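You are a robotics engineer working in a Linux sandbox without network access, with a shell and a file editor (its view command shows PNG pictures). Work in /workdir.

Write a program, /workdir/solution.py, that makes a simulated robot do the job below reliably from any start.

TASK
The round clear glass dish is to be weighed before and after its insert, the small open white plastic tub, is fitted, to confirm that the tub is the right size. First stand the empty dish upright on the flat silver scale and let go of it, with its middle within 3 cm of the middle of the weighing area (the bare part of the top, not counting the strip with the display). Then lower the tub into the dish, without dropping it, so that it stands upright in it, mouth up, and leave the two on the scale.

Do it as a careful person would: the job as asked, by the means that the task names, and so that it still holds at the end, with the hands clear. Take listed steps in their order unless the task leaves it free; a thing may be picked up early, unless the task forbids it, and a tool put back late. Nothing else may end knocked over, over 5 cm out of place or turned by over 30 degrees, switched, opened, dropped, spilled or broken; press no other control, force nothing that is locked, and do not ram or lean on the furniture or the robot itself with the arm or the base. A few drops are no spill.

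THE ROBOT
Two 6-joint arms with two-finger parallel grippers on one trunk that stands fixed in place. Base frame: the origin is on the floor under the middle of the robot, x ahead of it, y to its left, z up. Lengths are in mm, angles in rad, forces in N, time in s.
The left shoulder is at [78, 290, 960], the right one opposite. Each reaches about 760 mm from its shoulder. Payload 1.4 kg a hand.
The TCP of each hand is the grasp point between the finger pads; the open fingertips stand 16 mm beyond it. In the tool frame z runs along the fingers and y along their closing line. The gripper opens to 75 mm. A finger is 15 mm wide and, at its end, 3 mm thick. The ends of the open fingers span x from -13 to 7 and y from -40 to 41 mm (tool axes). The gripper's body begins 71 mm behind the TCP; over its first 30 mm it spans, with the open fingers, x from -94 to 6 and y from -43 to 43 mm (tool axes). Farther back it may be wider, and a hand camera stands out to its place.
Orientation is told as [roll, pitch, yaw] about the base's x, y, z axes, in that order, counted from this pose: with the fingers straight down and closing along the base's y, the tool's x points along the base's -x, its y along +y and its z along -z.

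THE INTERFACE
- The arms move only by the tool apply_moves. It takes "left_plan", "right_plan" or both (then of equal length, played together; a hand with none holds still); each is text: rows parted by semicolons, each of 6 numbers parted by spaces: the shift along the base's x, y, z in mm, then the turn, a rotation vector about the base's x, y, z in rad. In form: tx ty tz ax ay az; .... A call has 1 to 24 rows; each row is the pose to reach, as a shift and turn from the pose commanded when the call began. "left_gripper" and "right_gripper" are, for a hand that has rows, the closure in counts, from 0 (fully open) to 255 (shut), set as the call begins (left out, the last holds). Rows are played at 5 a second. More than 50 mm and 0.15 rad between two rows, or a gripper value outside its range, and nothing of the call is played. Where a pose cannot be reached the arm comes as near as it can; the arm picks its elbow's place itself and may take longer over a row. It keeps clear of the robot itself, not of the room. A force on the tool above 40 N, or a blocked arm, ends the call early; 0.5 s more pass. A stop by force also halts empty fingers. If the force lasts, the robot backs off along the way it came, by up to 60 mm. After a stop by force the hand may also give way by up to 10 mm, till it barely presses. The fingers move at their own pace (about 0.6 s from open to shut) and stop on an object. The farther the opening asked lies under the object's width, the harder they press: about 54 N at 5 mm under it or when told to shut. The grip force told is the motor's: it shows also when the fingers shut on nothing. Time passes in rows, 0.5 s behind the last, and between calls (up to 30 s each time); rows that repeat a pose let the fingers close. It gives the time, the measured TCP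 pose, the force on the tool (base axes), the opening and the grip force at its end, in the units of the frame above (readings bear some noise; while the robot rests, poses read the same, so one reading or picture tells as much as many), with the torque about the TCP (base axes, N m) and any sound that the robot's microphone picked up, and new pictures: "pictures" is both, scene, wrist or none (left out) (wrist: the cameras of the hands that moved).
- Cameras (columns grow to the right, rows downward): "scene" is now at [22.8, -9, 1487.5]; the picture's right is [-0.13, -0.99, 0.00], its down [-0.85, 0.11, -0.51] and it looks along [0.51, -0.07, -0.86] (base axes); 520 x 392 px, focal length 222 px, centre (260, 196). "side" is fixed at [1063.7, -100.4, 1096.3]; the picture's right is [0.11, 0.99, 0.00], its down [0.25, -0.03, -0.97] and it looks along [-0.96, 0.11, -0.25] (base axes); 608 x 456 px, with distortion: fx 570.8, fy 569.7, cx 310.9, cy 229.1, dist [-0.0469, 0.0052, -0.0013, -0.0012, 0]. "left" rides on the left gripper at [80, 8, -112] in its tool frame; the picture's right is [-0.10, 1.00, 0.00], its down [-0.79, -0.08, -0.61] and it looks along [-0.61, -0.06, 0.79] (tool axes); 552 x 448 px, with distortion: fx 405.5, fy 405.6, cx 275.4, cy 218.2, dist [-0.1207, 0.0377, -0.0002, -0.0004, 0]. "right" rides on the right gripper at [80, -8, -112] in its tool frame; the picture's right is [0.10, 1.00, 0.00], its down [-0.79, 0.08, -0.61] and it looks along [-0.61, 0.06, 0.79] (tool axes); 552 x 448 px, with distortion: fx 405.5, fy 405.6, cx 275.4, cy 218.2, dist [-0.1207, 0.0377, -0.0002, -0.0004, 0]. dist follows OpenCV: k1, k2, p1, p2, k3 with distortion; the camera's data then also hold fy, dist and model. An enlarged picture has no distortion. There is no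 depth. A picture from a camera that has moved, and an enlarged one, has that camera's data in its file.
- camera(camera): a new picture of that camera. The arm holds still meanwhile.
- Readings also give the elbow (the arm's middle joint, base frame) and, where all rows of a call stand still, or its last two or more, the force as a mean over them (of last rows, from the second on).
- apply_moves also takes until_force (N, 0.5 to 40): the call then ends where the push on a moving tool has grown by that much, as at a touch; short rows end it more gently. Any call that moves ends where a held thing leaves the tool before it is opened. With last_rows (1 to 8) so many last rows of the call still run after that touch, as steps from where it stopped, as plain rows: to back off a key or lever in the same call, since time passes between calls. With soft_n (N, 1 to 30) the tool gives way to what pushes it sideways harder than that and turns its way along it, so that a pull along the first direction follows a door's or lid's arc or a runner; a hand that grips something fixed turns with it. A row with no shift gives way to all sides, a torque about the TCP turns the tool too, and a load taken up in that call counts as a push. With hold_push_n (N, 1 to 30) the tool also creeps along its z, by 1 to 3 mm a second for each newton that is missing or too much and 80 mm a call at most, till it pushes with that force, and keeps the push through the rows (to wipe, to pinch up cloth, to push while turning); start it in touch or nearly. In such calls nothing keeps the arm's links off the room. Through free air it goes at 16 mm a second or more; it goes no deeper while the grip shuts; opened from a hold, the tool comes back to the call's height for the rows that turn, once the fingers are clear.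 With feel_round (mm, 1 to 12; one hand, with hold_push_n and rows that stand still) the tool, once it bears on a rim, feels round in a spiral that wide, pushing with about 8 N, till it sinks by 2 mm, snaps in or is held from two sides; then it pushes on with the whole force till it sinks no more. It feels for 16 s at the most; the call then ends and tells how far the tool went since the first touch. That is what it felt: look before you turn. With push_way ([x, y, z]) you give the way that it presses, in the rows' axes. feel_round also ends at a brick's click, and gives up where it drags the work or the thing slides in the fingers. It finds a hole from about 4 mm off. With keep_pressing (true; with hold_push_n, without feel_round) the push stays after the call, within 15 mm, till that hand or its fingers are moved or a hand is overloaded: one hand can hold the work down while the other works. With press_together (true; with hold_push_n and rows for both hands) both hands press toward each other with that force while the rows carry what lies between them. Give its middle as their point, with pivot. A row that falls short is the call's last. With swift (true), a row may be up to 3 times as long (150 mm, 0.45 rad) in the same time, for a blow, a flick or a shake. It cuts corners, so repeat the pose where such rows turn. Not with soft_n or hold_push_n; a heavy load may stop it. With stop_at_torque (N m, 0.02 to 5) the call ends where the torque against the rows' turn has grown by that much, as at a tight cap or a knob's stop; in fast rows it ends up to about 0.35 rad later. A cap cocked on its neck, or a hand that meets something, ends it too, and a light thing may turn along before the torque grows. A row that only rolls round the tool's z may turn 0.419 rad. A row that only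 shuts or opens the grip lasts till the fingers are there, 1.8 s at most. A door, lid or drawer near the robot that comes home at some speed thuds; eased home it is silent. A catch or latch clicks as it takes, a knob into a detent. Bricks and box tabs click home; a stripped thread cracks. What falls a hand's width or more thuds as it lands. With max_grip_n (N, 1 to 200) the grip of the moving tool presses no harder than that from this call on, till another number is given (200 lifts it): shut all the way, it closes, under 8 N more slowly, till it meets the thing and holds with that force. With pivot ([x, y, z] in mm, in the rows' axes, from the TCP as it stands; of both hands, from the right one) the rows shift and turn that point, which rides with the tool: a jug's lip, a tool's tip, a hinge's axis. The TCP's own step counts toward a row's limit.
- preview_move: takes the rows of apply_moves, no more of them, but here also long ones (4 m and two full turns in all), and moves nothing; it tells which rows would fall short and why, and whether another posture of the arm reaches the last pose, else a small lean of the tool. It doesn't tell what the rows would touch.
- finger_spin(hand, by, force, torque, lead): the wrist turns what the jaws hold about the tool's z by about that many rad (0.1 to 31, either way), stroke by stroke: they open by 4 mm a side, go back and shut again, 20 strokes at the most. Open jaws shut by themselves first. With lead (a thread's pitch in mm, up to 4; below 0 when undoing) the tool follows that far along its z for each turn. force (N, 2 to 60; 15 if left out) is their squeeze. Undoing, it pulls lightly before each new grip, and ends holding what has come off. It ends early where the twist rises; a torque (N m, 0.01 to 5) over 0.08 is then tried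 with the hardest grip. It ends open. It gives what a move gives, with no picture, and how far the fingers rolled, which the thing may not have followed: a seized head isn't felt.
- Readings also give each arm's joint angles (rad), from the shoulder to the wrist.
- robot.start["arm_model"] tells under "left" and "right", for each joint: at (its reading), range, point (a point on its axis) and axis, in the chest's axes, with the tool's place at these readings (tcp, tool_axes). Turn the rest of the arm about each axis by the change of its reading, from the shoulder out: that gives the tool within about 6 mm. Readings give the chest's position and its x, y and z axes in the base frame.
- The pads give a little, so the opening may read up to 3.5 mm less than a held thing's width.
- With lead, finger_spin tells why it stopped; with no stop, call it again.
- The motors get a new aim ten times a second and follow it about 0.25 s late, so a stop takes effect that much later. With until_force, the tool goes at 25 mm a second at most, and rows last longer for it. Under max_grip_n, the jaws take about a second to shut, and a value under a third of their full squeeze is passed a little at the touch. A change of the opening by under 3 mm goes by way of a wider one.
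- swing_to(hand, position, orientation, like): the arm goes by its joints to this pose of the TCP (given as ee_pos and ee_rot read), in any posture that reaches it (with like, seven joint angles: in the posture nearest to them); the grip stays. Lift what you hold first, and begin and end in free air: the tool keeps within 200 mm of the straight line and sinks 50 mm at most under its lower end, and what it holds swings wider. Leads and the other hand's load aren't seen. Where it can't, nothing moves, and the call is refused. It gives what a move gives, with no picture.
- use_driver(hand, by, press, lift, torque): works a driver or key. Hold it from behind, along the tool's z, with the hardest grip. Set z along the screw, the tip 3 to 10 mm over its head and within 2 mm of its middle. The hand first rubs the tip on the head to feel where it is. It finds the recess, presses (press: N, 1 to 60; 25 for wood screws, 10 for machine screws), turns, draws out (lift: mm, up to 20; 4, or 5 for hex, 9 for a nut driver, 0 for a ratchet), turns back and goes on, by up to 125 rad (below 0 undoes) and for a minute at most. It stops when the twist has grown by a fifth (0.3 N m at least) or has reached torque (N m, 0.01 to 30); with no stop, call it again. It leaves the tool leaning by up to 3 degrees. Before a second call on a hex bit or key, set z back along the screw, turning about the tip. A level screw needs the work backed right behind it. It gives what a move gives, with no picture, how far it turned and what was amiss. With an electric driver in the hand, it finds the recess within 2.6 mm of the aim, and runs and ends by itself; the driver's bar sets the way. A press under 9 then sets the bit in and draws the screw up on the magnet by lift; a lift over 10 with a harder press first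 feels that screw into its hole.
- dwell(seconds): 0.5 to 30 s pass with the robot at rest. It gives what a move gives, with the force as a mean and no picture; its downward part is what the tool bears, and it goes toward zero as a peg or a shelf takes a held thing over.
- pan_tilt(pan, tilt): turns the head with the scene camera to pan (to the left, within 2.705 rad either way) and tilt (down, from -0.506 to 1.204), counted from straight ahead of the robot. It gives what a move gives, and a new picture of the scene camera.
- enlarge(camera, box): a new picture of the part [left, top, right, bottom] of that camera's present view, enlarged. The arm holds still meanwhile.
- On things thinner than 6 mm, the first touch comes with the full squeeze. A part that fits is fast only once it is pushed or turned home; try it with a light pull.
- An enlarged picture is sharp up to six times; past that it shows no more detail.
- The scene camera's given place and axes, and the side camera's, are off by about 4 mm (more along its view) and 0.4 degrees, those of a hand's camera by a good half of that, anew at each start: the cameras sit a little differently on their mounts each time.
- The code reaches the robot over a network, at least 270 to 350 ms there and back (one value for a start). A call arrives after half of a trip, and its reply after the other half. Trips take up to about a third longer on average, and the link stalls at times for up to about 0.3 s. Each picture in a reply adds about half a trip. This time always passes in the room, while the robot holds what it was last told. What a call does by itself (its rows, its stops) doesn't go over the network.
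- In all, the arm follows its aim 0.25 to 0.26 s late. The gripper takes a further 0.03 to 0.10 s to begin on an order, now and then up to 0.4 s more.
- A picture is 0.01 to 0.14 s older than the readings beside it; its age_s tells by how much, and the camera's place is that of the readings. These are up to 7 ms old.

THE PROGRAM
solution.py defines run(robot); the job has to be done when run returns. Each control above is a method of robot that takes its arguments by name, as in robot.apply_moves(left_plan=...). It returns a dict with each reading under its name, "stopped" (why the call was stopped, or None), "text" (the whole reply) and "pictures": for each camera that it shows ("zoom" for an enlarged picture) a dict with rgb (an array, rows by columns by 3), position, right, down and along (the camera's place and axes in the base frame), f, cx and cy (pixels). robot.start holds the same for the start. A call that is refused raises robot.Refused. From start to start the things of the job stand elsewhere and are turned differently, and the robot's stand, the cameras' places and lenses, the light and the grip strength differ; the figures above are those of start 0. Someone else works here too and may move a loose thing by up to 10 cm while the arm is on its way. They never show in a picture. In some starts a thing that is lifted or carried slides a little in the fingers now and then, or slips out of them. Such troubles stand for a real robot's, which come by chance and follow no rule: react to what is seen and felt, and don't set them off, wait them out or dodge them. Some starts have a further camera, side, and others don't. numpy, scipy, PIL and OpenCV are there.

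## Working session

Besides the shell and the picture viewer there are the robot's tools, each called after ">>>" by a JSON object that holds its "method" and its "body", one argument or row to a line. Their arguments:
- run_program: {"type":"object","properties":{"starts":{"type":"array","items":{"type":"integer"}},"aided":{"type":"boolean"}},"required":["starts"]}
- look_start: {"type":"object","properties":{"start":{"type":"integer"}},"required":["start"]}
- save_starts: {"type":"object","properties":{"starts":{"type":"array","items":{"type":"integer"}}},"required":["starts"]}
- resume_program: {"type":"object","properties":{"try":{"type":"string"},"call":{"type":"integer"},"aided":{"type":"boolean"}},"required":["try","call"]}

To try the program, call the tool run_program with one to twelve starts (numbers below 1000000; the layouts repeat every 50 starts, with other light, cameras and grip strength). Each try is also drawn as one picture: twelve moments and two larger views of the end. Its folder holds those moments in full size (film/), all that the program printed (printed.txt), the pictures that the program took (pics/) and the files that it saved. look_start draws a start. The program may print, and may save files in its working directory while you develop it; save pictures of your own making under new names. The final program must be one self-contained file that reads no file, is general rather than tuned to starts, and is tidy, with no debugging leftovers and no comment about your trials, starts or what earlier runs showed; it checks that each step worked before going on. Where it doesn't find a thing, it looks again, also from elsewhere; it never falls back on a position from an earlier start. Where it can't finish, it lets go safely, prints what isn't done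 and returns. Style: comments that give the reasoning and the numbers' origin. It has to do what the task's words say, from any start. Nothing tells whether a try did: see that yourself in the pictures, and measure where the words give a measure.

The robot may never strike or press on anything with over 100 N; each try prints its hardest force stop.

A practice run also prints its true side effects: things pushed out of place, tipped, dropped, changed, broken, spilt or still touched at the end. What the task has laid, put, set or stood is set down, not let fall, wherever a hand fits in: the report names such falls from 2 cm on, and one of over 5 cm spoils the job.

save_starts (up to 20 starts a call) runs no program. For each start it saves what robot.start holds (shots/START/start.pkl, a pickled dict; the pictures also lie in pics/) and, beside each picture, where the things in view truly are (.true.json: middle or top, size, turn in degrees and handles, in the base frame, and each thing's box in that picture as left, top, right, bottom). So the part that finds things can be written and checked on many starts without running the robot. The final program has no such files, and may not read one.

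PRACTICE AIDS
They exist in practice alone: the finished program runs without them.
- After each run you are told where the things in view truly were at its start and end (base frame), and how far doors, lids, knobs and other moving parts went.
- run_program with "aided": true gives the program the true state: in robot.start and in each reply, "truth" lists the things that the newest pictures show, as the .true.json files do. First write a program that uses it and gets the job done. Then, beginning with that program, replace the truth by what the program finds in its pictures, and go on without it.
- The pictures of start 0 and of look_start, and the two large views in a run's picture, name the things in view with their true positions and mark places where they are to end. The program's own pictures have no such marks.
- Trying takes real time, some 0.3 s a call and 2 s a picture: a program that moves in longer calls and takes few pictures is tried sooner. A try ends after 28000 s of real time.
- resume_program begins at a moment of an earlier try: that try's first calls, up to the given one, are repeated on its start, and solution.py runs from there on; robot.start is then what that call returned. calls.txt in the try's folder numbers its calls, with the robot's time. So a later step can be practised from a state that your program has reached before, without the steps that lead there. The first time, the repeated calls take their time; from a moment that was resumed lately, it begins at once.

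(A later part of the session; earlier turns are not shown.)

>>> {"method": "run_program", "body": {
  "starts": [20,21,22,23,24,25,26,27,28,29,30,31],
  "aided": false
}}

```text
start 20: the program ran to its end; ended at 135 s after 86 calls; force stops 0; side effects: none; picture: runs/012_start20/film.png
truly, at the start (base frame, mm): rinsing dish middle [445.0, 36.0, 771.0], turned -79.0 degrees; parts scale pan top [488.0, -110.0, 769.0], turned -90.0 degrees; red lidded tub middle [552.0, 89.0, 771.0], turned -167.0 degrees; parts scale tare button middle [384.0, -165.0, 771.0], slid to -0.0 (shut 0.0, open 2.0); parts scale middle [470.0, -110.0, 760.0], turned -90.0 degrees; wad of old tape middle [550.0, 220.0, 775.0]; blue microfibre cloth middle [670.0, 263.0, 773.0], its own corners [[590.0, 332.0, 773.0], [600.0, 183.0, 773.0], [749.0, 193.0, 773.0], [740.0, 343.0, 773.0]], 100% lying open; bottle cap middle [660.0, -250.0, 881.0], turned -90.0 degrees
truly, at the end (base frame, mm): rinsing dish middle [491.0, -109.0, 789.0], turned -96.0 degrees; parts scale pan top [488.0, -110.0, 769.0], turned -90.0 degrees; red lidded tub middle [494.0, -107.0, 793.0], turned 168.0 degrees; parts scale tare button middle [384.0, -165.0, 771.0], slid to -0.0 (shut 0.0, open 2.0); parts scale middle [470.0, -110.0, 760.0], turned -90.0 degrees; wad of old tape middle [550.0, 220.0, 775.0]; bottle cap middle [660.0, -250.0, 881.0], turned -90.0 degrees
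truly, parts that move: parts scale tare button slides from 0 (shut) to 2 (open) mm: -0 at the start, -0 to -0 on the way, -0 at the end; upper cabinet drawer slides from 0 (shut) to 360 (open) mm: 0 at the start, 0 to 0 on the way, 0 at the end; lower cabinet drawer slides from 0 (shut) to 360 (open) mm: 0 at the start, 0 to 0 on the way, 0 at the end
The dish stands on the scale with the tub upright in it.

start 21: the program ran to its end; ended at 164 s after 103 calls; force stops 0; side effects: none; picture: runs/012_start21/film.png
truly, at the start (base frame, mm): rinsing dish middle [400.0, 39.0, 771.0], turned -13.0 degrees; parts scale pan top [488.0, -110.0, 769.0], turned -90.0 degrees; red lidded tub middle [533.0, 54.0, 771.0], turned -83.0 degrees; parts scale tare button middle [384.0, -165.0, 771.0], slid to -0.0 (shut 0.0, open 2.0); wad of old tape middle [550.0, 220.0, 775.0]; parts scale middle [470.0, -110.0, 760.0], turned -90.0 degrees; blue microfibre cloth middle [670.0, 262.0, 773.0], its own corners [[590.0, 332.0, 773.0], [600.0, 182.0, 773.0], [749.0, 193.0, 773.0], [740.0, 343.0, 773.0]], 100% lying open
truly, at the end (base frame, mm): rinsing dish middle [488.0, -110.0, 789.0], turned -22.0 degrees; parts scale pan top [488.0, -110.0, 769.0], turned -90.0 degrees; red lidded tub middle [487.0, -107.0, 793.0], turned -97.0 degrees; parts scale tare button middle [384.0, -165.0, 771.0], slid to -0.0 (shut 0.0, open 2.0); wad of old tape middle [550.0, 220.0, 775.0]; parts scale middle [470.0, -110.0, 760.0], turned -90.0 degrees; bottle cap middle [660.0, -250.0, 881.0], turned -90.0 degrees
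truly, parts that move: parts scale tare button slides from 0 (shut) to 2 (open) mm: -0 at the start, -0 to -0 on the way, -0 at the end; upper cabinet drawer slides from 0 (shut) to 360 (open) mm: 0 at the start, 0 to 0 on the way, 0 at the end; lower cabinet drawer slides from 0 (shut) to 360 (open) mm: 0 at the start, 0 to 0 on the way, 0 at the end
Trouble: the dish isn't where it was.
The dish stands on the scale with the tub upright in it.

start 22: the program ran to its end; ended at 147 s after 91 calls; force stops 0; side effects: none; picture: runs/012_start22/film.png
truly, at the start (base frame, mm): rinsing dish middle [425.0, 168.0, 771.0], turned -79.0 degrees; parts scale pan top [488.0, -60.0, 769.0], turned -90.0 degrees; red lidded tub middle [539.0, 71.0, 771.0], turned 172.0 degrees; parts scale tare button middle [384.0, -115.0, 771.0], slid to -0.0 (shut 0.0, open 2.0); parts scale middle [470.0, -60.0, 760.0], turned -90.0 degrees; wad of old tape middle [550.0, 270.0, 775.0]; blue microfibre cloth middle [670.0, 312.0, 773.0], its own corners [[590.0, 382.0, 773.0], [600.0, 232.0, 773.0], [749.0, 243.0, 773.0], [740.0, 393.0, 773.0]], 100% lying open; bottle cap middle [660.0, -200.0, 881.0], turned -90.0 degrees; upper cabinet drawer middle [534.0, -91.0, 631.0], slid to 0.0 (shut 0.0, open 360.0)
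truly, at the end (base frame, mm): rinsing dish middle [492.0, -66.0, 789.0], turned -100.0 degrees; parts scale pan top [488.0, -60.0, 769.0], turned -90.0 degrees; red lidded tub middle [495.0, -65.0, 793.0], turned 160.0 degrees; parts scale tare button middle [384.0, -115.0, 771.0], slid to -0.0 (shut 0.0, open 2.0); wad of old tape middle [550.0, 270.0, 775.0]; parts scale middle [470.0, -60.0, 760.0], turned -90.0 degrees; bottle cap middle [660.0, -200.0, 881.0], turned -90.0 degrees
truly, parts that move: parts scale tare button slides from 0 (shut) to 2 (open) mm: -0 at the start, -0 to -0 on the way, -0 at the end; upper cabinet drawer slides from 0 (shut) to 360 (open) mm: 0 at the start, 0 to 0 on the way, 0 at the end; lower cabinet drawer slides from 0 (shut) to 360 (open) mm: 0 at the start, 0 to 0 on the way, 0 at the end; desk lamp switch slides from 0 (shut) to 2 (open) mm: -0 at the start, -0 to -0 on the way, -0 at the end
The dish stands on the scale with the tub upright in it.

start 23: the program ran to its end; ended at 170 s after 106 calls; force stops 0; side effects: none; picture: runs/012_start23/film.png
truly, at the start (base frame, mm): rinsing dish middle [407.0, 65.0, 771.0], turned -179.0 degrees; parts scale pan top [488.0, -160.0, 769.0], turned -90.0 degrees; red lidded tub middle [578.0, 55.0, 771.0], turned -36.0 degrees; parts scale tare button middle [384.0, -215.0, 771.0], slid to -0.0 (shut 0.0, open 2.0); parts scale middle [470.0, -160.0, 760.0], turned -90.0 degrees; wad of old tape middle [550.0, 170.0, 775.0]; bottle cap middle [660.0, -300.0, 881.0], turned -90.0 degrees; upper cabinet drawer middle [534.0, -191.0, 631.0], slid to 0.0 (shut 0.0, open 360.0); blue microfibre cloth middle [670.0, 212.0, 773.0], its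 own corners [[590.0, 282.0, 773.0], [600.0, 132.0, 773.0], [749.0, 143.0, 773.0], [740.0, 293.0, 773.0]], 100% lying open; isopropyl alcohol bottle middle [660.0, -300.0, 818.0], turned -90.0 degrees
truly, at the end (base frame, mm): rinsing dish middle [492.0, -157.0, 789.0], turned 156.0 degrees; parts scale pan top [488.0, -160.0, 769.0], turned -90.0 degrees; red lidded tub middle [491.0, -154.0, 793.0], turned -47.0 degrees; parts scale tare button middle [384.0, -215.0, 771.0], slid to -0.0 (shut 0.0, open 2.0); parts scale middle [470.0, -160.0, 760.0], turned -90.0 degrees; wad of old tape middle [569.0, 439.0, 775.0]; wad of old tape middle [550.0, 170.0, 775.0]; bottle cap middle [660.0, -300.0, 881.0], turned -90.0 degrees
truly, parts that move: parts scale tare button slides from 0 (shut) to 2 (open) mm: -0 at the start, -0 to -0 on the way, -0 at the end; upper cabinet drawer slides from 0 (shut) to 360 (open) mm: 0 at the start, 0 to 0 on the way, 0 at the end; lower cabinet drawer slides from 0 (shut) to 360 (open) mm: 0 at the start, 0 to 0 on the way, 0 at the end
Trouble: the tub isn't where it was.
The dish stands on the scale with the tub upright in it.

start 24: the program ran to its end; ended at 141 s after 87 calls; force stops 0; side effects: none; picture: runs/012_start24/film.png
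truly, at the start (base frame, mm): rinsing dish middle [337.0, 41.0, 771.0], turned -85.0 degrees; parts scale pan top [438.0, -110.0, 769.0], turned -90.0 degrees; red lidded tub middle [557.0, 45.0, 771.0], turned 142.0 degrees; parts scale tare button middle [334.0, -165.0, 771.0], slid to -0.0 (shut 0.0, open 2.0); parts scale middle [420.0, -110.0, 760.0], turned -90.0 degrees; wad of old tape middle [500.0, 220.0, 775.0]; bottle cap middle [610.0, -250.0, 881.0], turned -90.0 degrees; isopropyl alcohol bottle middle [610.0, -250.0, 818.0], turned -90.0 degrees; upper cabinet drawer middle [484.0, -141.0, 631.0], slid to 0.0 (shut 0.0, open 360.0); blue microfibre cloth middle [620.0, 262.0, 773.0], its own corners [[540.0, 332.0, 773.0], [550.0, 182.0, 773.0], [699.0, 193.0, 773.0], [690.0, 343.0, 773.0]], 100% lying open; white job ticket middle [650.0, -120.0, 752.0], its own corners [[617.0, -72.0, 752.0], [624.0, -172.0, 752.0], [684.0, -168.0, 752.0], [677.0, -68.0, 752.0]], 100% lying open; wireless charging pad middle [695.0, 50.0, 756.0], turned -90.0 degrees
truly, at the end (base frame, mm): rinsing dish middle [437.0, -110.0, 789.0], turned -102.0 degrees; parts scale pan top [438.0, -110.0, 769.0], turned -90.0 degrees; red lidded tub middle [439.0, -108.0, 793.0], turned 126.0 degrees; parts scale tare button middle [334.0, -165.0, 771.0], slid to -0.0 (shut 0.0, open 2.0); wad of old tape middle [500.0, 220.0, 775.0]; parts scale middle [420.0, -110.0, 760.0], turned -90.0 degrees; bottle cap middle [610.0, -250.0, 881.0], turned -90.0 degrees; isopropyl alcohol bottle middle [610.0, -250.0, 818.0], turned -90.0 degrees; blue microfibre cloth middle [620.0, 262.0, 773.0], its own corners [[540.0, 332.0, 773.0], [550.0, 182.0, 773.0], [699.0, 193.0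, 773.0], [690.0, 343.0, 773.0]], 100% lying open
truly, parts that move: parts scale tare button slides from 0 (shut) to 2 (open) mm: -0 at the start, -0 to -0 on the way, -0 at the end; upper cabinet drawer slides from 0 (shut) to 360 (open) mm: 0 at the start, 0 to 0 on the way, 0 at the end; lower cabinet drawer slides from 0 (shut) to 360 (open) mm: 0 at the start, 0 to 0 on the way, 0 at the end
The dish stands on the scale with the tub upright in it.

start 25: the program ran to its end; ended at 173 s after 111 calls; force stops 0; side effects: none; picture: runs/012_start25/film.png
truly, at the start (base frame, mm): rinsing dish middle [358.0, 39.0, 771.0], turned -16.0 degrees; parts scale pan top [438.0, -110.0, 769.0], turned -90.0 degrees; red lidded tub middle [575.0, 100.0, 771.0], turned -155.0 degrees; parts scale tare button middle [334.0, -165.0, 771.0], slid to -0.0 (shut 0.0, open 2.0); wad of old tape middle [500.0, 220.0, 775.0]; parts scale middle [420.0, -110.0, 760.0], turned -90.0 degrees; blue microfibre cloth middle [620.0, 262.0, 773.0], its own corners [[540.0, 332.0, 773.0], [550.0, 182.0, 773.0], [699.0, 193.0, 773.0], [690.0, 343.0, 773.0]], 100% lying open; bottle cap middle [610.0, -250.0, 881.0], turned -90.0 degrees; isopropyl alcohol bottle middle [610.0, -250.0, 818.0], turned -90.0 degrees
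truly, at the end (base frame, mm): rinsing dish middle [439.0, -109.0, 789.0], turned -36.0 degrees; parts scale pan top [438.0, -110.0, 769.0], turned -90.0 degrees; red lidded tub middle [441.0, -107.0, 793.0], turned -174.0 degrees; parts scale tare button middle [334.0, -165.0, 771.0], slid to -0.0 (shut 0.0, open 2.0); wad of old tape middle [500.0, 220.0, 775.0]; parts scale middle [420.0, -110.0, 760.0], turned -90.0 degrees; bottle cap middle [610.0, -250.0, 881.0], turned -90.0 degrees; wad of old tape middle [519.0, 489.0, 775.0]; isopropyl alcohol bottle middle [610.0, -250.0, 818.0], turned -90.0 degrees; blue microfibre cloth middle [620.0, 262.0, 773.0], its own corners [[540.0, 332.0, 773.0], [550.0, 182.0, 773.0], [699.0, 193.0, 773.0], [690.0, 343.0, 773.0]], 100% lying open
truly, parts that move: parts scale tare button slides from 0 (shut) to 2 (open) mm: -0 at the start, -0 to -0 on the way, -0 at the end; upper cabinet drawer slides from 0 (shut) to 360 (open) mm: 0 at the start, 0 to 0 on the way, 0 at the end; lower cabinet drawer slides from 0 (shut) to 360 (open) mm: 0 at the start, 0 to 0 on the way, 0 at the end; desk lamp switch slides from 0 (shut) to 2 (open) mm: -0 at the start, -0 to -0 on the way, -0 at the end
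Trouble: the dish isn't where it was.
The dish stands on the scale with the tub upright in it.

start 26: the program ran to its end; ended at 142 s after 88 calls; force stops 0; side effects: none; picture: runs/012_start26/film.png
truly, at the start (base frame, mm): rinsing dish middle [372.0, 90.0, 771.0], turned 6.0 degrees; parts scale pan top [438.0, -110.0, 769.0], turned -90.0 degrees; red lidded tub middle [513.0, 36.0, 771.0], turned -137.0 degrees; parts scale tare button middle [334.0, -165.0, 771.0], slid to -0.0 (shut 0.0, open 2.0); parts scale middle [420.0, -110.0, 760.0], turned -90.0 degrees; wad of old tape middle [500.0, 220.0, 775.0]; bottle cap middle [610.0, -250.0, 881.0], turned -90.0 degrees; blue microfibre cloth middle [620.0, 262.0, 773.0], its own corners [[540.0, 332.0, 773.0], [550.0, 182.0, 773.0], [699.0, 193.0, 773.0], [690.0, 343.0, 773.0]], 100% lying open; isopropyl alcohol bottle middle [610.0, -250.0, 818.0], turned -90.0 degrees; upper cabinet drawer middle [484.0, -141.0, 631.0], slid to 0.0 (shut 0.0, open 360.0); white job ticket middle [650.0, -120.0, 752.0], its own corners [[617.0, -72.0, 752.0], [624.0, -172.0, 752.0], [684.0, -168.0, 752.0], [677.0, -68.0, 752.0]], 100% lying open; wireless charging pad middle [695.0, 50.0, 756.0], turned -90.0 degrees
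truly, at the end (base frame, mm): rinsing dish middle [440.0, -112.0, 789.0], turned -13.0 degrees; parts scale pan top [438.0, -110.0, 769.0], turned -90.0 degrees; red lidded tub middle [439.0, -109.0, 793.0], turned -147.0 degrees; parts scale tare button middle [334.0, -165.0, 771.0], slid to -0.0 (shut 0.0, open 2.0); wad of old tape middle [500.0, 220.0, 775.0]; parts scale middle [420.0, -110.0, 760.0], turned -90.0 degrees; bottle cap middle [610.0, -250.0, 881.0], turned -90.0 degrees; isopropyl alcohol bottle middle [610.0, -250.0, 818.0], turned -90.0 degrees; blue microfibre cloth middle [620.0, 262.0, 773.0], its own corners [[540.0, 332.0, 773.0], [550.0, 182.0, 773.0], [699.0, 193.0, 773.0], [690.0, 343.0, 773.0]], 100% lying open
truly, parts that move: parts scale tare button slides from 0 (shut) to 2 (open) mm: -0 at the start, -0 to -0 on the way, -0 at the end; upper cabinet drawer slides from 0 (shut) to 360 (open) mm: 0 at the start, 0 to 0 on the way, 0 at the end; lower cabinet drawer slides from 0 (shut) to 360 (open) mm: 0 at the start, 0 to 0 on the way, 0 at the end
The dish stands on the scale with the tub upright in it.

start 27: the program ran to its end; ended at 154 s after 99 calls; force stops 0; side effects: none; picture: runs/012_start27/film.png
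truly, at the start (base frame, mm): rinsing dish middle [346.0, 149.0, 771.0], turned -137.0 degrees; parts scale pan top [438.0, -60.0, 769.0], turned -90.0 degrees; red lidded tub middle [529.0, 140.0, 771.0], turned -110.0 degrees; parts scale tare button middle [334.0, -115.0, 771.0], slid to -0.0 (shut 0.0, open 2.0); parts scale middle [420.0, -60.0, 760.0], turned -90.0 degrees; wad of old tape middle [500.0, 270.0, 775.0]; blue microfibre cloth middle [620.0, 312.0, 773.0], its own corners [[540.0, 382.0, 773.0], [550.0, 232.0, 773.0], [699.0, 243.0, 773.0], [690.0, 393.0, 773.0]], 100% lying open; bottle cap middle [610.0, -200.0, 881.0], turned -90.0 degrees; upper cabinet drawer middle [484.0, -91.0, 631.0], slid to 0.0 (shut 0.0, open 360.0); wad of old tape middle [519.0, 539.0, 775.0]; isopropyl alcohol bottle middle [610.0, -200.0, 818.0], turned -90.0 degrees; white job ticket middle [650.0, -70.0, 752.0], its own corners [[617.0, -22.0, 752.0], [624.0, -122.0, 752.0], [684.0, -118.0, 752.0], [677.0, -18.0, 752.0]], 100% lying open
truly, at the end (base frame, mm): rinsing dish middle [439.0, -58.0, 789.0], turned -156.0 degrees; parts scale pan top [438.0, -60.0, 769.0], turned -90.0 degrees; red lidded tub middle [441.0, -56.0, 793.0], turned -134.0 degrees; parts scale tare button middle [334.0, -115.0, 771.0], slid to -0.0 (shut 0.0, open 2.0); wad of old tape middle [500.0, 270.0, 775.0]; parts scale middle [420.0, -60.0, 760.0], turned -90.0 degrees; bottle cap middle [610.0, -200.0, 881.0], turned -90.0 degrees; isopropyl alcohol bottle middle [610.0, -200.0, 818.0], turned -90.0 degrees; blue microfibre cloth middle [620.0, 312.0, 773.0], its own corners [[540.0, 382.0, 773.0], [550.0, 232.0, 773.0], [699.0, 243.0, 773.0], [690.0, 393.0, 773.0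]], 100% lying open
truly, parts that move: parts scale tare button slides from 0 (shut) to 2 (open) mm: -0 at the start, -0 to -0 on the way, -0 at the end; upper cabinet drawer slides from 0 (shut) to 360 (open) mm: 0 at the start, 0 to 0 on the way, 0 at the end; lower cabinet drawer slides from 0 (shut) to 360 (open) mm: 0 at the start, 0 to 0 on the way, 0 at the end
Trouble: the dish isn't where it was.
The dish stands on the scale with the tub upright in it.

start 28: the program ran to its end; ended at 171 s after 108 calls; force stops 0; side effects: none; picture: runs/012_start28/film.png
truly, at the start (base frame, mm): rinsing dish middle [433.0, 106.0, 771.0], turned 70.0 degrees; parts scale pan top [488.0, -110.0, 769.0], turned -90.0 degrees; red lidded tub middle [634.0, 5.0, 771.0], turned -47.0 degrees; parts scale tare button middle [384.0, -165.0, 771.0], slid to -0.0 (shut 0.0, open 2.0); parts scale middle [470.0, -110.0, 760.0], turned -90.0 degrees; wad of old tape middle [550.0, 220.0, 775.0]; bottle cap middle [660.0, -250.0, 881.0], turned -90.0 degrees; isopropyl alcohol bottle middle [660.0, -250.0, 818.0], turned -90.0 degrees; upper cabinet drawer middle [534.0, -141.0, 631.0], slid to 0.0 (shut 0.0, open 360.0); blue microfibre cloth middle [670.0, 262.0, 773.0], its own corners [[590.0, 332.0, 773.0], [600.0, 182.0, 773.0], [749.0, 193.0, 773.0], [740.0, 343.0, 773.0]], 100% lying open; white job ticket middle [700.0, -120.0, 752.0], its own corners [[667.0, -72.0, 752.0], [674.0, -172.0, 752.0], [734.0, -168.0, 752.0], [727.0, -68.0, 752.0]], 100% lying open
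truly, at the end (base frame, mm): rinsing dish middle [490.0, -105.0, 789.0], turned 54.0 degrees; parts scale pan top [488.0, -110.0, 769.0], turned -90.0 degrees; red lidded tub middle [493.0, -108.0, 793.0], turned -54.0 degrees; parts scale tare button middle [384.0, -165.0, 771.0], slid to -0.0 (shut 0.0, open 2.0); wad of old tape middle [550.0, 220.0, 775.0]; parts scale middle [470.0, -110.0, 760.0], turned -90.0 degrees; bottle cap middle [660.0, -250.0, 881.0], turned -90.0 degrees
truly, parts that move: parts scale tare button slides from 0 (shut) to 2 (open) mm: -0 at the start, -0 to -0 on the way, -0 at the end; upper cabinet drawer slides from 0 (shut) to 360 (open) mm: 0 at the start, 0 to 0 on the way, 0 at the end; lower cabinet drawer slides from 0 (shut) to 360 (open) mm: 0 at the start, 0 to 0 on the way, 0 at the end; desk lamp switch slides from 0 (shut) to 2 (open) mm: -0 at the start, -0 to -0 on the way, -0 at the end
Trouble: the dish isn't where it was.
The dish stands on the scale with the tub upright in it.

start 29: the program ran to its end; ended at 162 s after 102 calls; force stops 0; side effects: none; picture: runs/012_start29/film.png
truly, at the start (base frame, mm): rinsing dish middle [450.0, 146.0, 771.0], turned 42.0 degrees; parts scale pan top [488.0, -60.0, 769.0], turned -90.0 degrees; red lidded tub middle [585.0, 108.0, 771.0], turned 86.0 degrees; parts scale tare button middle [384.0, -115.0, 771.0], slid to -0.0 (shut 0.0, open 2.0); parts scale middle [470.0, -60.0, 760.0], turned -90.0 degrees; wad of old tape middle [550.0, 270.0, 775.0]; blue microfibre cloth middle [670.0, 312.0, 773.0], its own corners [[590.0, 382.0, 773.0], [600.0, 232.0, 773.0], [749.0, 243.0, 773.0], [740.0, 393.0, 773.0]], 100% lying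 open; bottle cap middle [660.0, -200.0, 881.0], turned -90.0 degrees; upper cabinet drawer middle [534.0, -91.0, 631.0], slid to 0.0 (shut 0.0, open 360.0)
truly, at the end (base frame, mm): rinsing dish middle [486.0, -61.0, 789.0], turned 34.0 degrees; parts scale pan top [488.0, -60.0, 769.0], turned -90.0 degrees; red lidded tub middle [488.0, -58.0, 793.0], turned 72.0 degrees; parts scale tare button middle [384.0, -115.0, 771.0], slid to -0.0 (shut 0.0, open 2.0); wad of old tape middle [550.0, 270.0, 775.0]; parts scale middle [470.0, -60.0, 760.0], turned -90.0 degrees; bottle cap middle [660.0, -200.0, 881.0], turned -90.0 degrees
truly, parts that move: parts scale tare button slides from 0 (shut) to 2 (open) mm: -0 at the start, -0 to -0 on the way, -0 at the end; upper cabinet drawer slides from 0 (shut) to 360 (open) mm: 0 at the start, 0 to 0 on the way, 0 at the end; lower cabinet drawer slides from 0 (shut) to 360 (open) mm: 0 at the start, 0 to 0 on the way, 0 at the end; desk lamp switch slides from 0 (shut) to 2 (open) mm: -0 at the start, -0 to -0 on the way, -0 at the end
Trouble: the dish isn't where it was.
The dish stands on the scale with the tub upright in it.

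start 30: the program ran to its end; ended at 142 s after 91 calls; force stops 0; side effects: none; picture: runs/012_start30/film.png
truly, at the start (base frame, mm): rinsing dish middle [378.0, -1.0, 771.0], turned -86.0 degrees; parts scale pan top [488.0, -160.0, 769.0], turned -90.0 degrees; red lidded tub middle [545.0, 59.0, 771.0], turned 88.0 degrees; parts scale tare button middle [384.0, -215.0, 771.0], slid to -0.0 (shut 0.0, open 2.0); parts scale middle [470.0, -160.0, 760.0], turned -90.0 degrees; wad of old tape middle [550.0, 170.0, 775.0]; bottle cap middle [660.0, -300.0, 881.0], turned -90.0 degrees; upper cabinet drawer middle [534.0, -191.0, 631.0], slid to 0.0 (shut 0.0, open 360.0); isopropyl alcohol bottle middle [660.0, -300.0, 818.0], turned -90.0 degrees
truly, at the end (base frame, mm): rinsing dish middle [490.0, -161.0, 789.0], turned -106.0 degrees; parts scale pan top [488.0, -160.0, 769.0], turned -90.0 degrees; red lidded tub middle [489.0, -158.0, 793.0], turned 69.0 degrees; parts scale tare button middle [384.0, -215.0, 771.0], slid to -0.0 (shut 0.0, open 2.0); parts scale middle [470.0, -160.0, 760.0], turned -90.0 degrees; wad of old tape middle [550.0, 170.0, 775.0]; bottle cap middle [660.0, -300.0, 881.0], turned -90.0 degrees
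truly, parts that move: parts scale tare button slides from 0 (shut) to 2 (open) mm: -0 at the start, -0 to -0 on the way, -0 at the end; upper cabinet drawer slides from 0 (shut) to 360 (open) mm: 0 at the start, 0 to 0 on the way, 0 at the end; lower cabinet drawer slides from 0 (shut) to 360 (open) mm: 0 at the start, 0 to 0 on the way, 0 at the end; desk lamp switch slides from 0 (shut) to 2 (open) mm: -0 at the start, -0 to -0 on the way, -0 at the end
The dish stands on the scale with the tub upright in it.

start 31: the program ran to its end; ended at 150 s after 92 calls; force stops 0; side effects: none; picture: runs/012_start31/film.png
truly, at the start (base frame, mm): rinsing dish middle [365.0, 93.0, 771.0], turned 1.0 degrees; parts scale pan top [438.0, -110.0, 769.0], turned -90.0 degrees; red lidded tub middle [492.0, 76.0, 771.0], turned 6.0 degrees; parts scale tare button middle [334.0, -165.0, 771.0], slid to -0.0 (shut 0.0, open 2.0); wad of old tape middle [500.0, 220.0, 775.0]; parts scale middle [420.0, -110.0, 760.0], turned -90.0 degrees; blue microfibre cloth middle [620.0, 262.0, 773.0], its own corners [[540.0, 332.0, 773.0], [550.0, 182.0, 773.0], [699.0, 193.0, 773.0], [690.0, 343.0, 773.0]], 100% lying open; wad of old tape middle [519.0, 489.0, 775.0]; bottle cap middle [610.0, -250.0, 881.0], turned -90.0 degrees; isopropyl alcohol bottle middle [610.0, -250.0, 818.0], turned -90.0 degrees; upper cabinet drawer middle [484.0, -141.0, 631.0], slid to 0.0 (shut 0.0, open 360.0)
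truly, at the end (base frame, mm): rinsing dish middle [439.0, -110.0, 789.0], turned -24.0 degrees; parts scale pan top [438.0, -110.0, 769.0], turned -90.0 degrees; red lidded tub middle [437.0, -107.0, 793.0], turned -12.0 degrees; parts scale tare button middle [334.0, -165.0, 771.0], slid to -0.0 (shut 0.0, open 2.0); wad of old tape middle [500.0, 220.0, 775.0]; parts scale middle [420.0, -110.0, 760.0], turned -90.0 degrees; wad of old tape middle [519.0, 489.0, 775.0]; bottle cap middle [610.0, -250.0, 881.0], turned -90.0 degrees; isopropyl alcohol bottle middle [610.0, -250.0, 818.0], turned -90.0 degrees; blue microfibre cloth middle [620.0, 262.0, 773.0], its own corners [[540.0, 332.0, 773.0], [550.0, 182.0, 773.0], [699.0, 193.0, 773.0], [690.0, 343.0, 773.0]], 100% lying open
truly, parts that move: parts scale tare button slides from 0 (shut) to 2 (open) mm: -0 at the start, -0 to -0 on the way, -0 at the end; upper cabinet drawer slides from 0 (shut) to 360 (open) mm: 0 at the start, 0 to 0 on the way, 0 at the end; lower cabinet drawer slides from 0 (shut) to 360 (open) mm: 0 at the start, 0 to 0 on the way, 0 at the end
The dish stands on the scale with the tub upright in it.
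```

View /workdir/runs/012_start21/film.png

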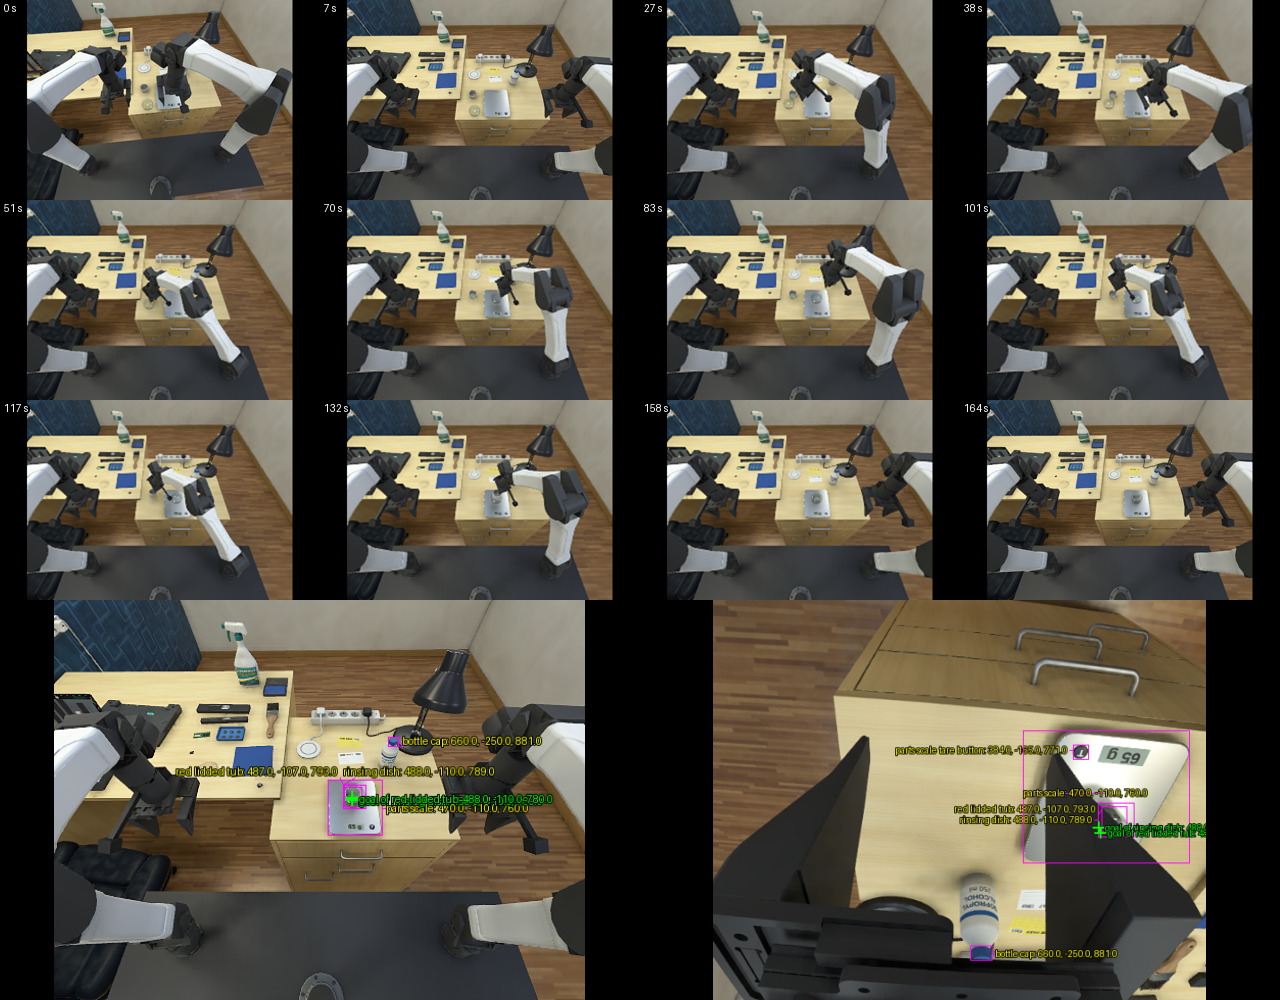

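```bash
cd /workdir && for s in 21 23 25 27 28 29; do echo == $s; ls runs/012_start$s/pics | grep -v json | tr '\n' ' '; echo; done; head -30 runs/012_start21/calls.txt | cut -c1-140
```

```text
== 21
000_left.png 000_right.png 000_scene.png 000_side.png 004_scene.png 005_zoom.png 006_zoom.png 007_zoom.png 008_zoom.png 009_zoom.png 010_zoom.png 013_right.png 015_right.png 018_right.png 023_scene.png 024_zoom.png 025_zoom.png 026_zoom.png 027_zoom.png 028_zoom.png 029_zoom.png 032_right.png 034_right.png 037_right.png 039_right.png 042_right.png 046_right.png 051_right.png 054_right.png 060_right.png 065_scene.png 066_zoom.png 067_zoom.png 068_zoom.png 069_zoom.png 070_zoom.png 071_zoom.png 074_right.png 076_right.png 079_right.png 082_right.png 086_right.png 090_right.png 095_right.png 098_right.png 102_right.png 104_right.png 108_right.png 113_right.png 118_scene.png 119_zoom.png 120_zoom.png 121_zoom.png 122_zoom.png 123_zoom.png 124_zoom.png 
== 23
000_left.png 000_right.png 000_scene.png 000_side.png 004_scene.png 005_zoom.png 006_zoom.png 007_zoom.png 008_zoom.png 009_zoom.png 010_zoom.png 013_right.png 015_right.png 018_right.png 020_right.png 023_right.png 027_right.png 033_right.png 037_right.png 042_right.png 048_scene.png 049_zoom.png 050_zoom.png 051_zoom.png 052_zoom.png 053_zoom.png 054_zoom.png 058_right.png 061_right.png 063_right.png 069_scene.png 070_zoom.png 071_zoom.png 072_zoom.png 073_zoom.png 074_zoom.png 075_zoom.png 078_right.png 080_right.png 083_right.png 085_right.png 088_right.png 091_right.png 096_right.png 100_right.png 105_right.png 111_right.png 113_right.png 118_right.png 123_scene.png 124_zoom.png 125_zoom.png 126_zoom.png 127_zoom.png 128_zoom.png 129_zoom.png 
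== 25
000_left.png 000_right.png 000_scene.png 000_side.png 004_scene.png 005_zoom.png 006_zoom.png 007_zoom.png 008_zoom.png 009_zoom.png 010_zoom.png 013_right.png 015_right.png 018_right.png 023_scene.png 024_zoom.png 025_zoom.png 026_zoom.png 027_zoom.png 028_zoom.png 029_zoom.png 032_right.png 034_right.png 037_right.png 039_right.png 042_right.png 046_right.png 054_right.png 059_right.png 064_right.png 069_scene.png 070_zoom.png 071_zoom.png 072_zoom.png 073_zoom.png 074_zoom.png 075_zoom.png 078_left.png 080_left.png 083_left.png 086_left.png 092_left.png 096_left.png 102_left.png 106_left.png 112_left.png 116_left.png 118_left.png 123_left.png 128_scene.png 129_zoom.png 130_zoom.png 131_zoom.png 132_zoom.png 133_zoom.png 134_zoom.png 
== 27
000_left.png 000_right.png 000_scene.png 000_side.png 004_scene.png 005_zoom.png 006_zoom.png 007_zoom.png 008_zoom.png 009_zoom.png 010_zoom.png 013_right.png 015_right.png 018_right.png 023_scene.png 024_zoom.png 025_zoom.png 026_zoom.png 027_zoom.png 028_zoom.png 029_zoom.png 032_right.png 034_right.png 037_right.png 039_right.png 042_right.png 046_right.png 052_right.png 055_right.png 060_right.png 066_scene.png 067_zoom.png 068_zoom.png 069_zoom.png 070_zoom.png 071_zoom.png 072_zoom.png 075_left.png 077_left.png 080_left.png 082_left.png 085_left.png 088_left.png 092_left.png 096_left.png 099_left.png 102_left.png 105_left.png 110_left.png 115_scene.png 116_zoom.png 117_zoom.png 118_zoom.png 119_zoom.png 120_zoom.png 121_zoom.png 
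== 28
000_left.png 000_right.png 000_scene.png 000_side.png 004_scene.png 005_zoom.png 006_zoom.png 007_zoom.png 008_zoom.png 009_zoom.png 010_zoom.png 013_right.png 015_right.png 018_right.png 023_scene.png 024_zoom.png 025_zoom.png 026_zoom.png 027_zoom.png 028_zoom.png 029_zoom.png 032_right.png 034_right.png 037_right.png 040_right.png 044_right.png 048_right.png 055_right.png 058_right.png 063_right.png 069_scene.png 070_zoom.png 071_zoom.png 072_zoom.png 073_zoom.png 074_zoom.png 075_zoom.png 079_right.png 082_right.png 084_right.png 089_right.png 092_right.png 095_right.png 100_right.png 104_right.png 109_right.png 112_right.png 115_right.png 119_right.png 124_scene.png 125_zoom.png 126_zoom.png 127_zoom.png 128_zoom.png 129_zoom.png 130_zoom.png 
== 29
000_left.png 000_right.png 000_scene.png 000_side.png 004_scene.png 005_zoom.png 006_zoom.png 007_zoom.png 008_zoom.png 009_zoom.png 010_zoom.png 013_left.png 015_left.png 018_left.png 023_scene.png 024_zoom.png 025_zoom.png 026_zoom.png 027_zoom.png 028_zoom.png 029_zoom.png 032_right.png 034_right.png 037_right.png 039_right.png 042_right.png 046_right.png 051_right.png 053_right.png 059_right.png 064_scene.png 065_zoom.png 066_zoom.png 067_zoom.png 068_zoom.png 069_zoom.png 070_zoom.png 073_left.png 075_left.png 078_left.png 080_left.png 083_left.png 087_left.png 093_left.png 098_left.png 101_left.png 105_left.png 108_left.png 113_left.png 118_scene.png 119_zoom.png 120_zoom.png 121_zoom.png 122_zoom.png 123_zoom.png 124_zoom.png 
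1 3.0 s apply_moves
2 5.6 s apply_moves
3 7.0 s pan_tilt
4 7.6 s enlarge
5 8.2 s enlarge
6 9.0 s enlarge
7 10.2 s enlarge
8 10.7 s enlarge
9 11.9 s enlarge
10 14.8 s apply_moves
11 15.1 s camera
12 18.3 s apply_moves
13 18.7 s camera
14 21.6 s apply_moves
15 21.9 s camera
16 24.7 s apply_moves
17 27.0 s apply_moves
18 30.4 s apply_moves
19 31.7 s pan_tilt
20 32.3 s enlarge
21 32.8 s enlarge
22 33.4 s enlarge
23 34.1 s enlarge
24 34.7 s enlarge
25 35.4 s enlarge
26 38.3 s apply_moves
27 38.6 s camera
28 41.7 s apply_moves
29 42.1 s camera
30 45.1 s apply_moves
```

```bash
cd /workdir && python3 - <<'EOF'
import cv2,numpy as np
pairs=[(21,5,24),(23,49,70),(25,5,24),(27,5,24),(28,5,24),(29,5,24)]
t=[]
for s,a,b in pairs:
    for k,n in ((a,'before'),(b,'after')):
        im=cv2.imread(f'runs/012_start{s}/pics/{k:03d}_zoom.png'); im=cv2.resize(im,(360,272),interpolation=cv2.INTER_AREA)
        cv2.putText(im,f'{s} {n}',(5,20),0,0.6,(0,0,255),2); t.append(im)
cv2.imwrite('v/moved.png',np.vstack([np.hstack(t[i:i+4]) for i in (0,4,8)]))
EOF
```

```text
(no output)
```

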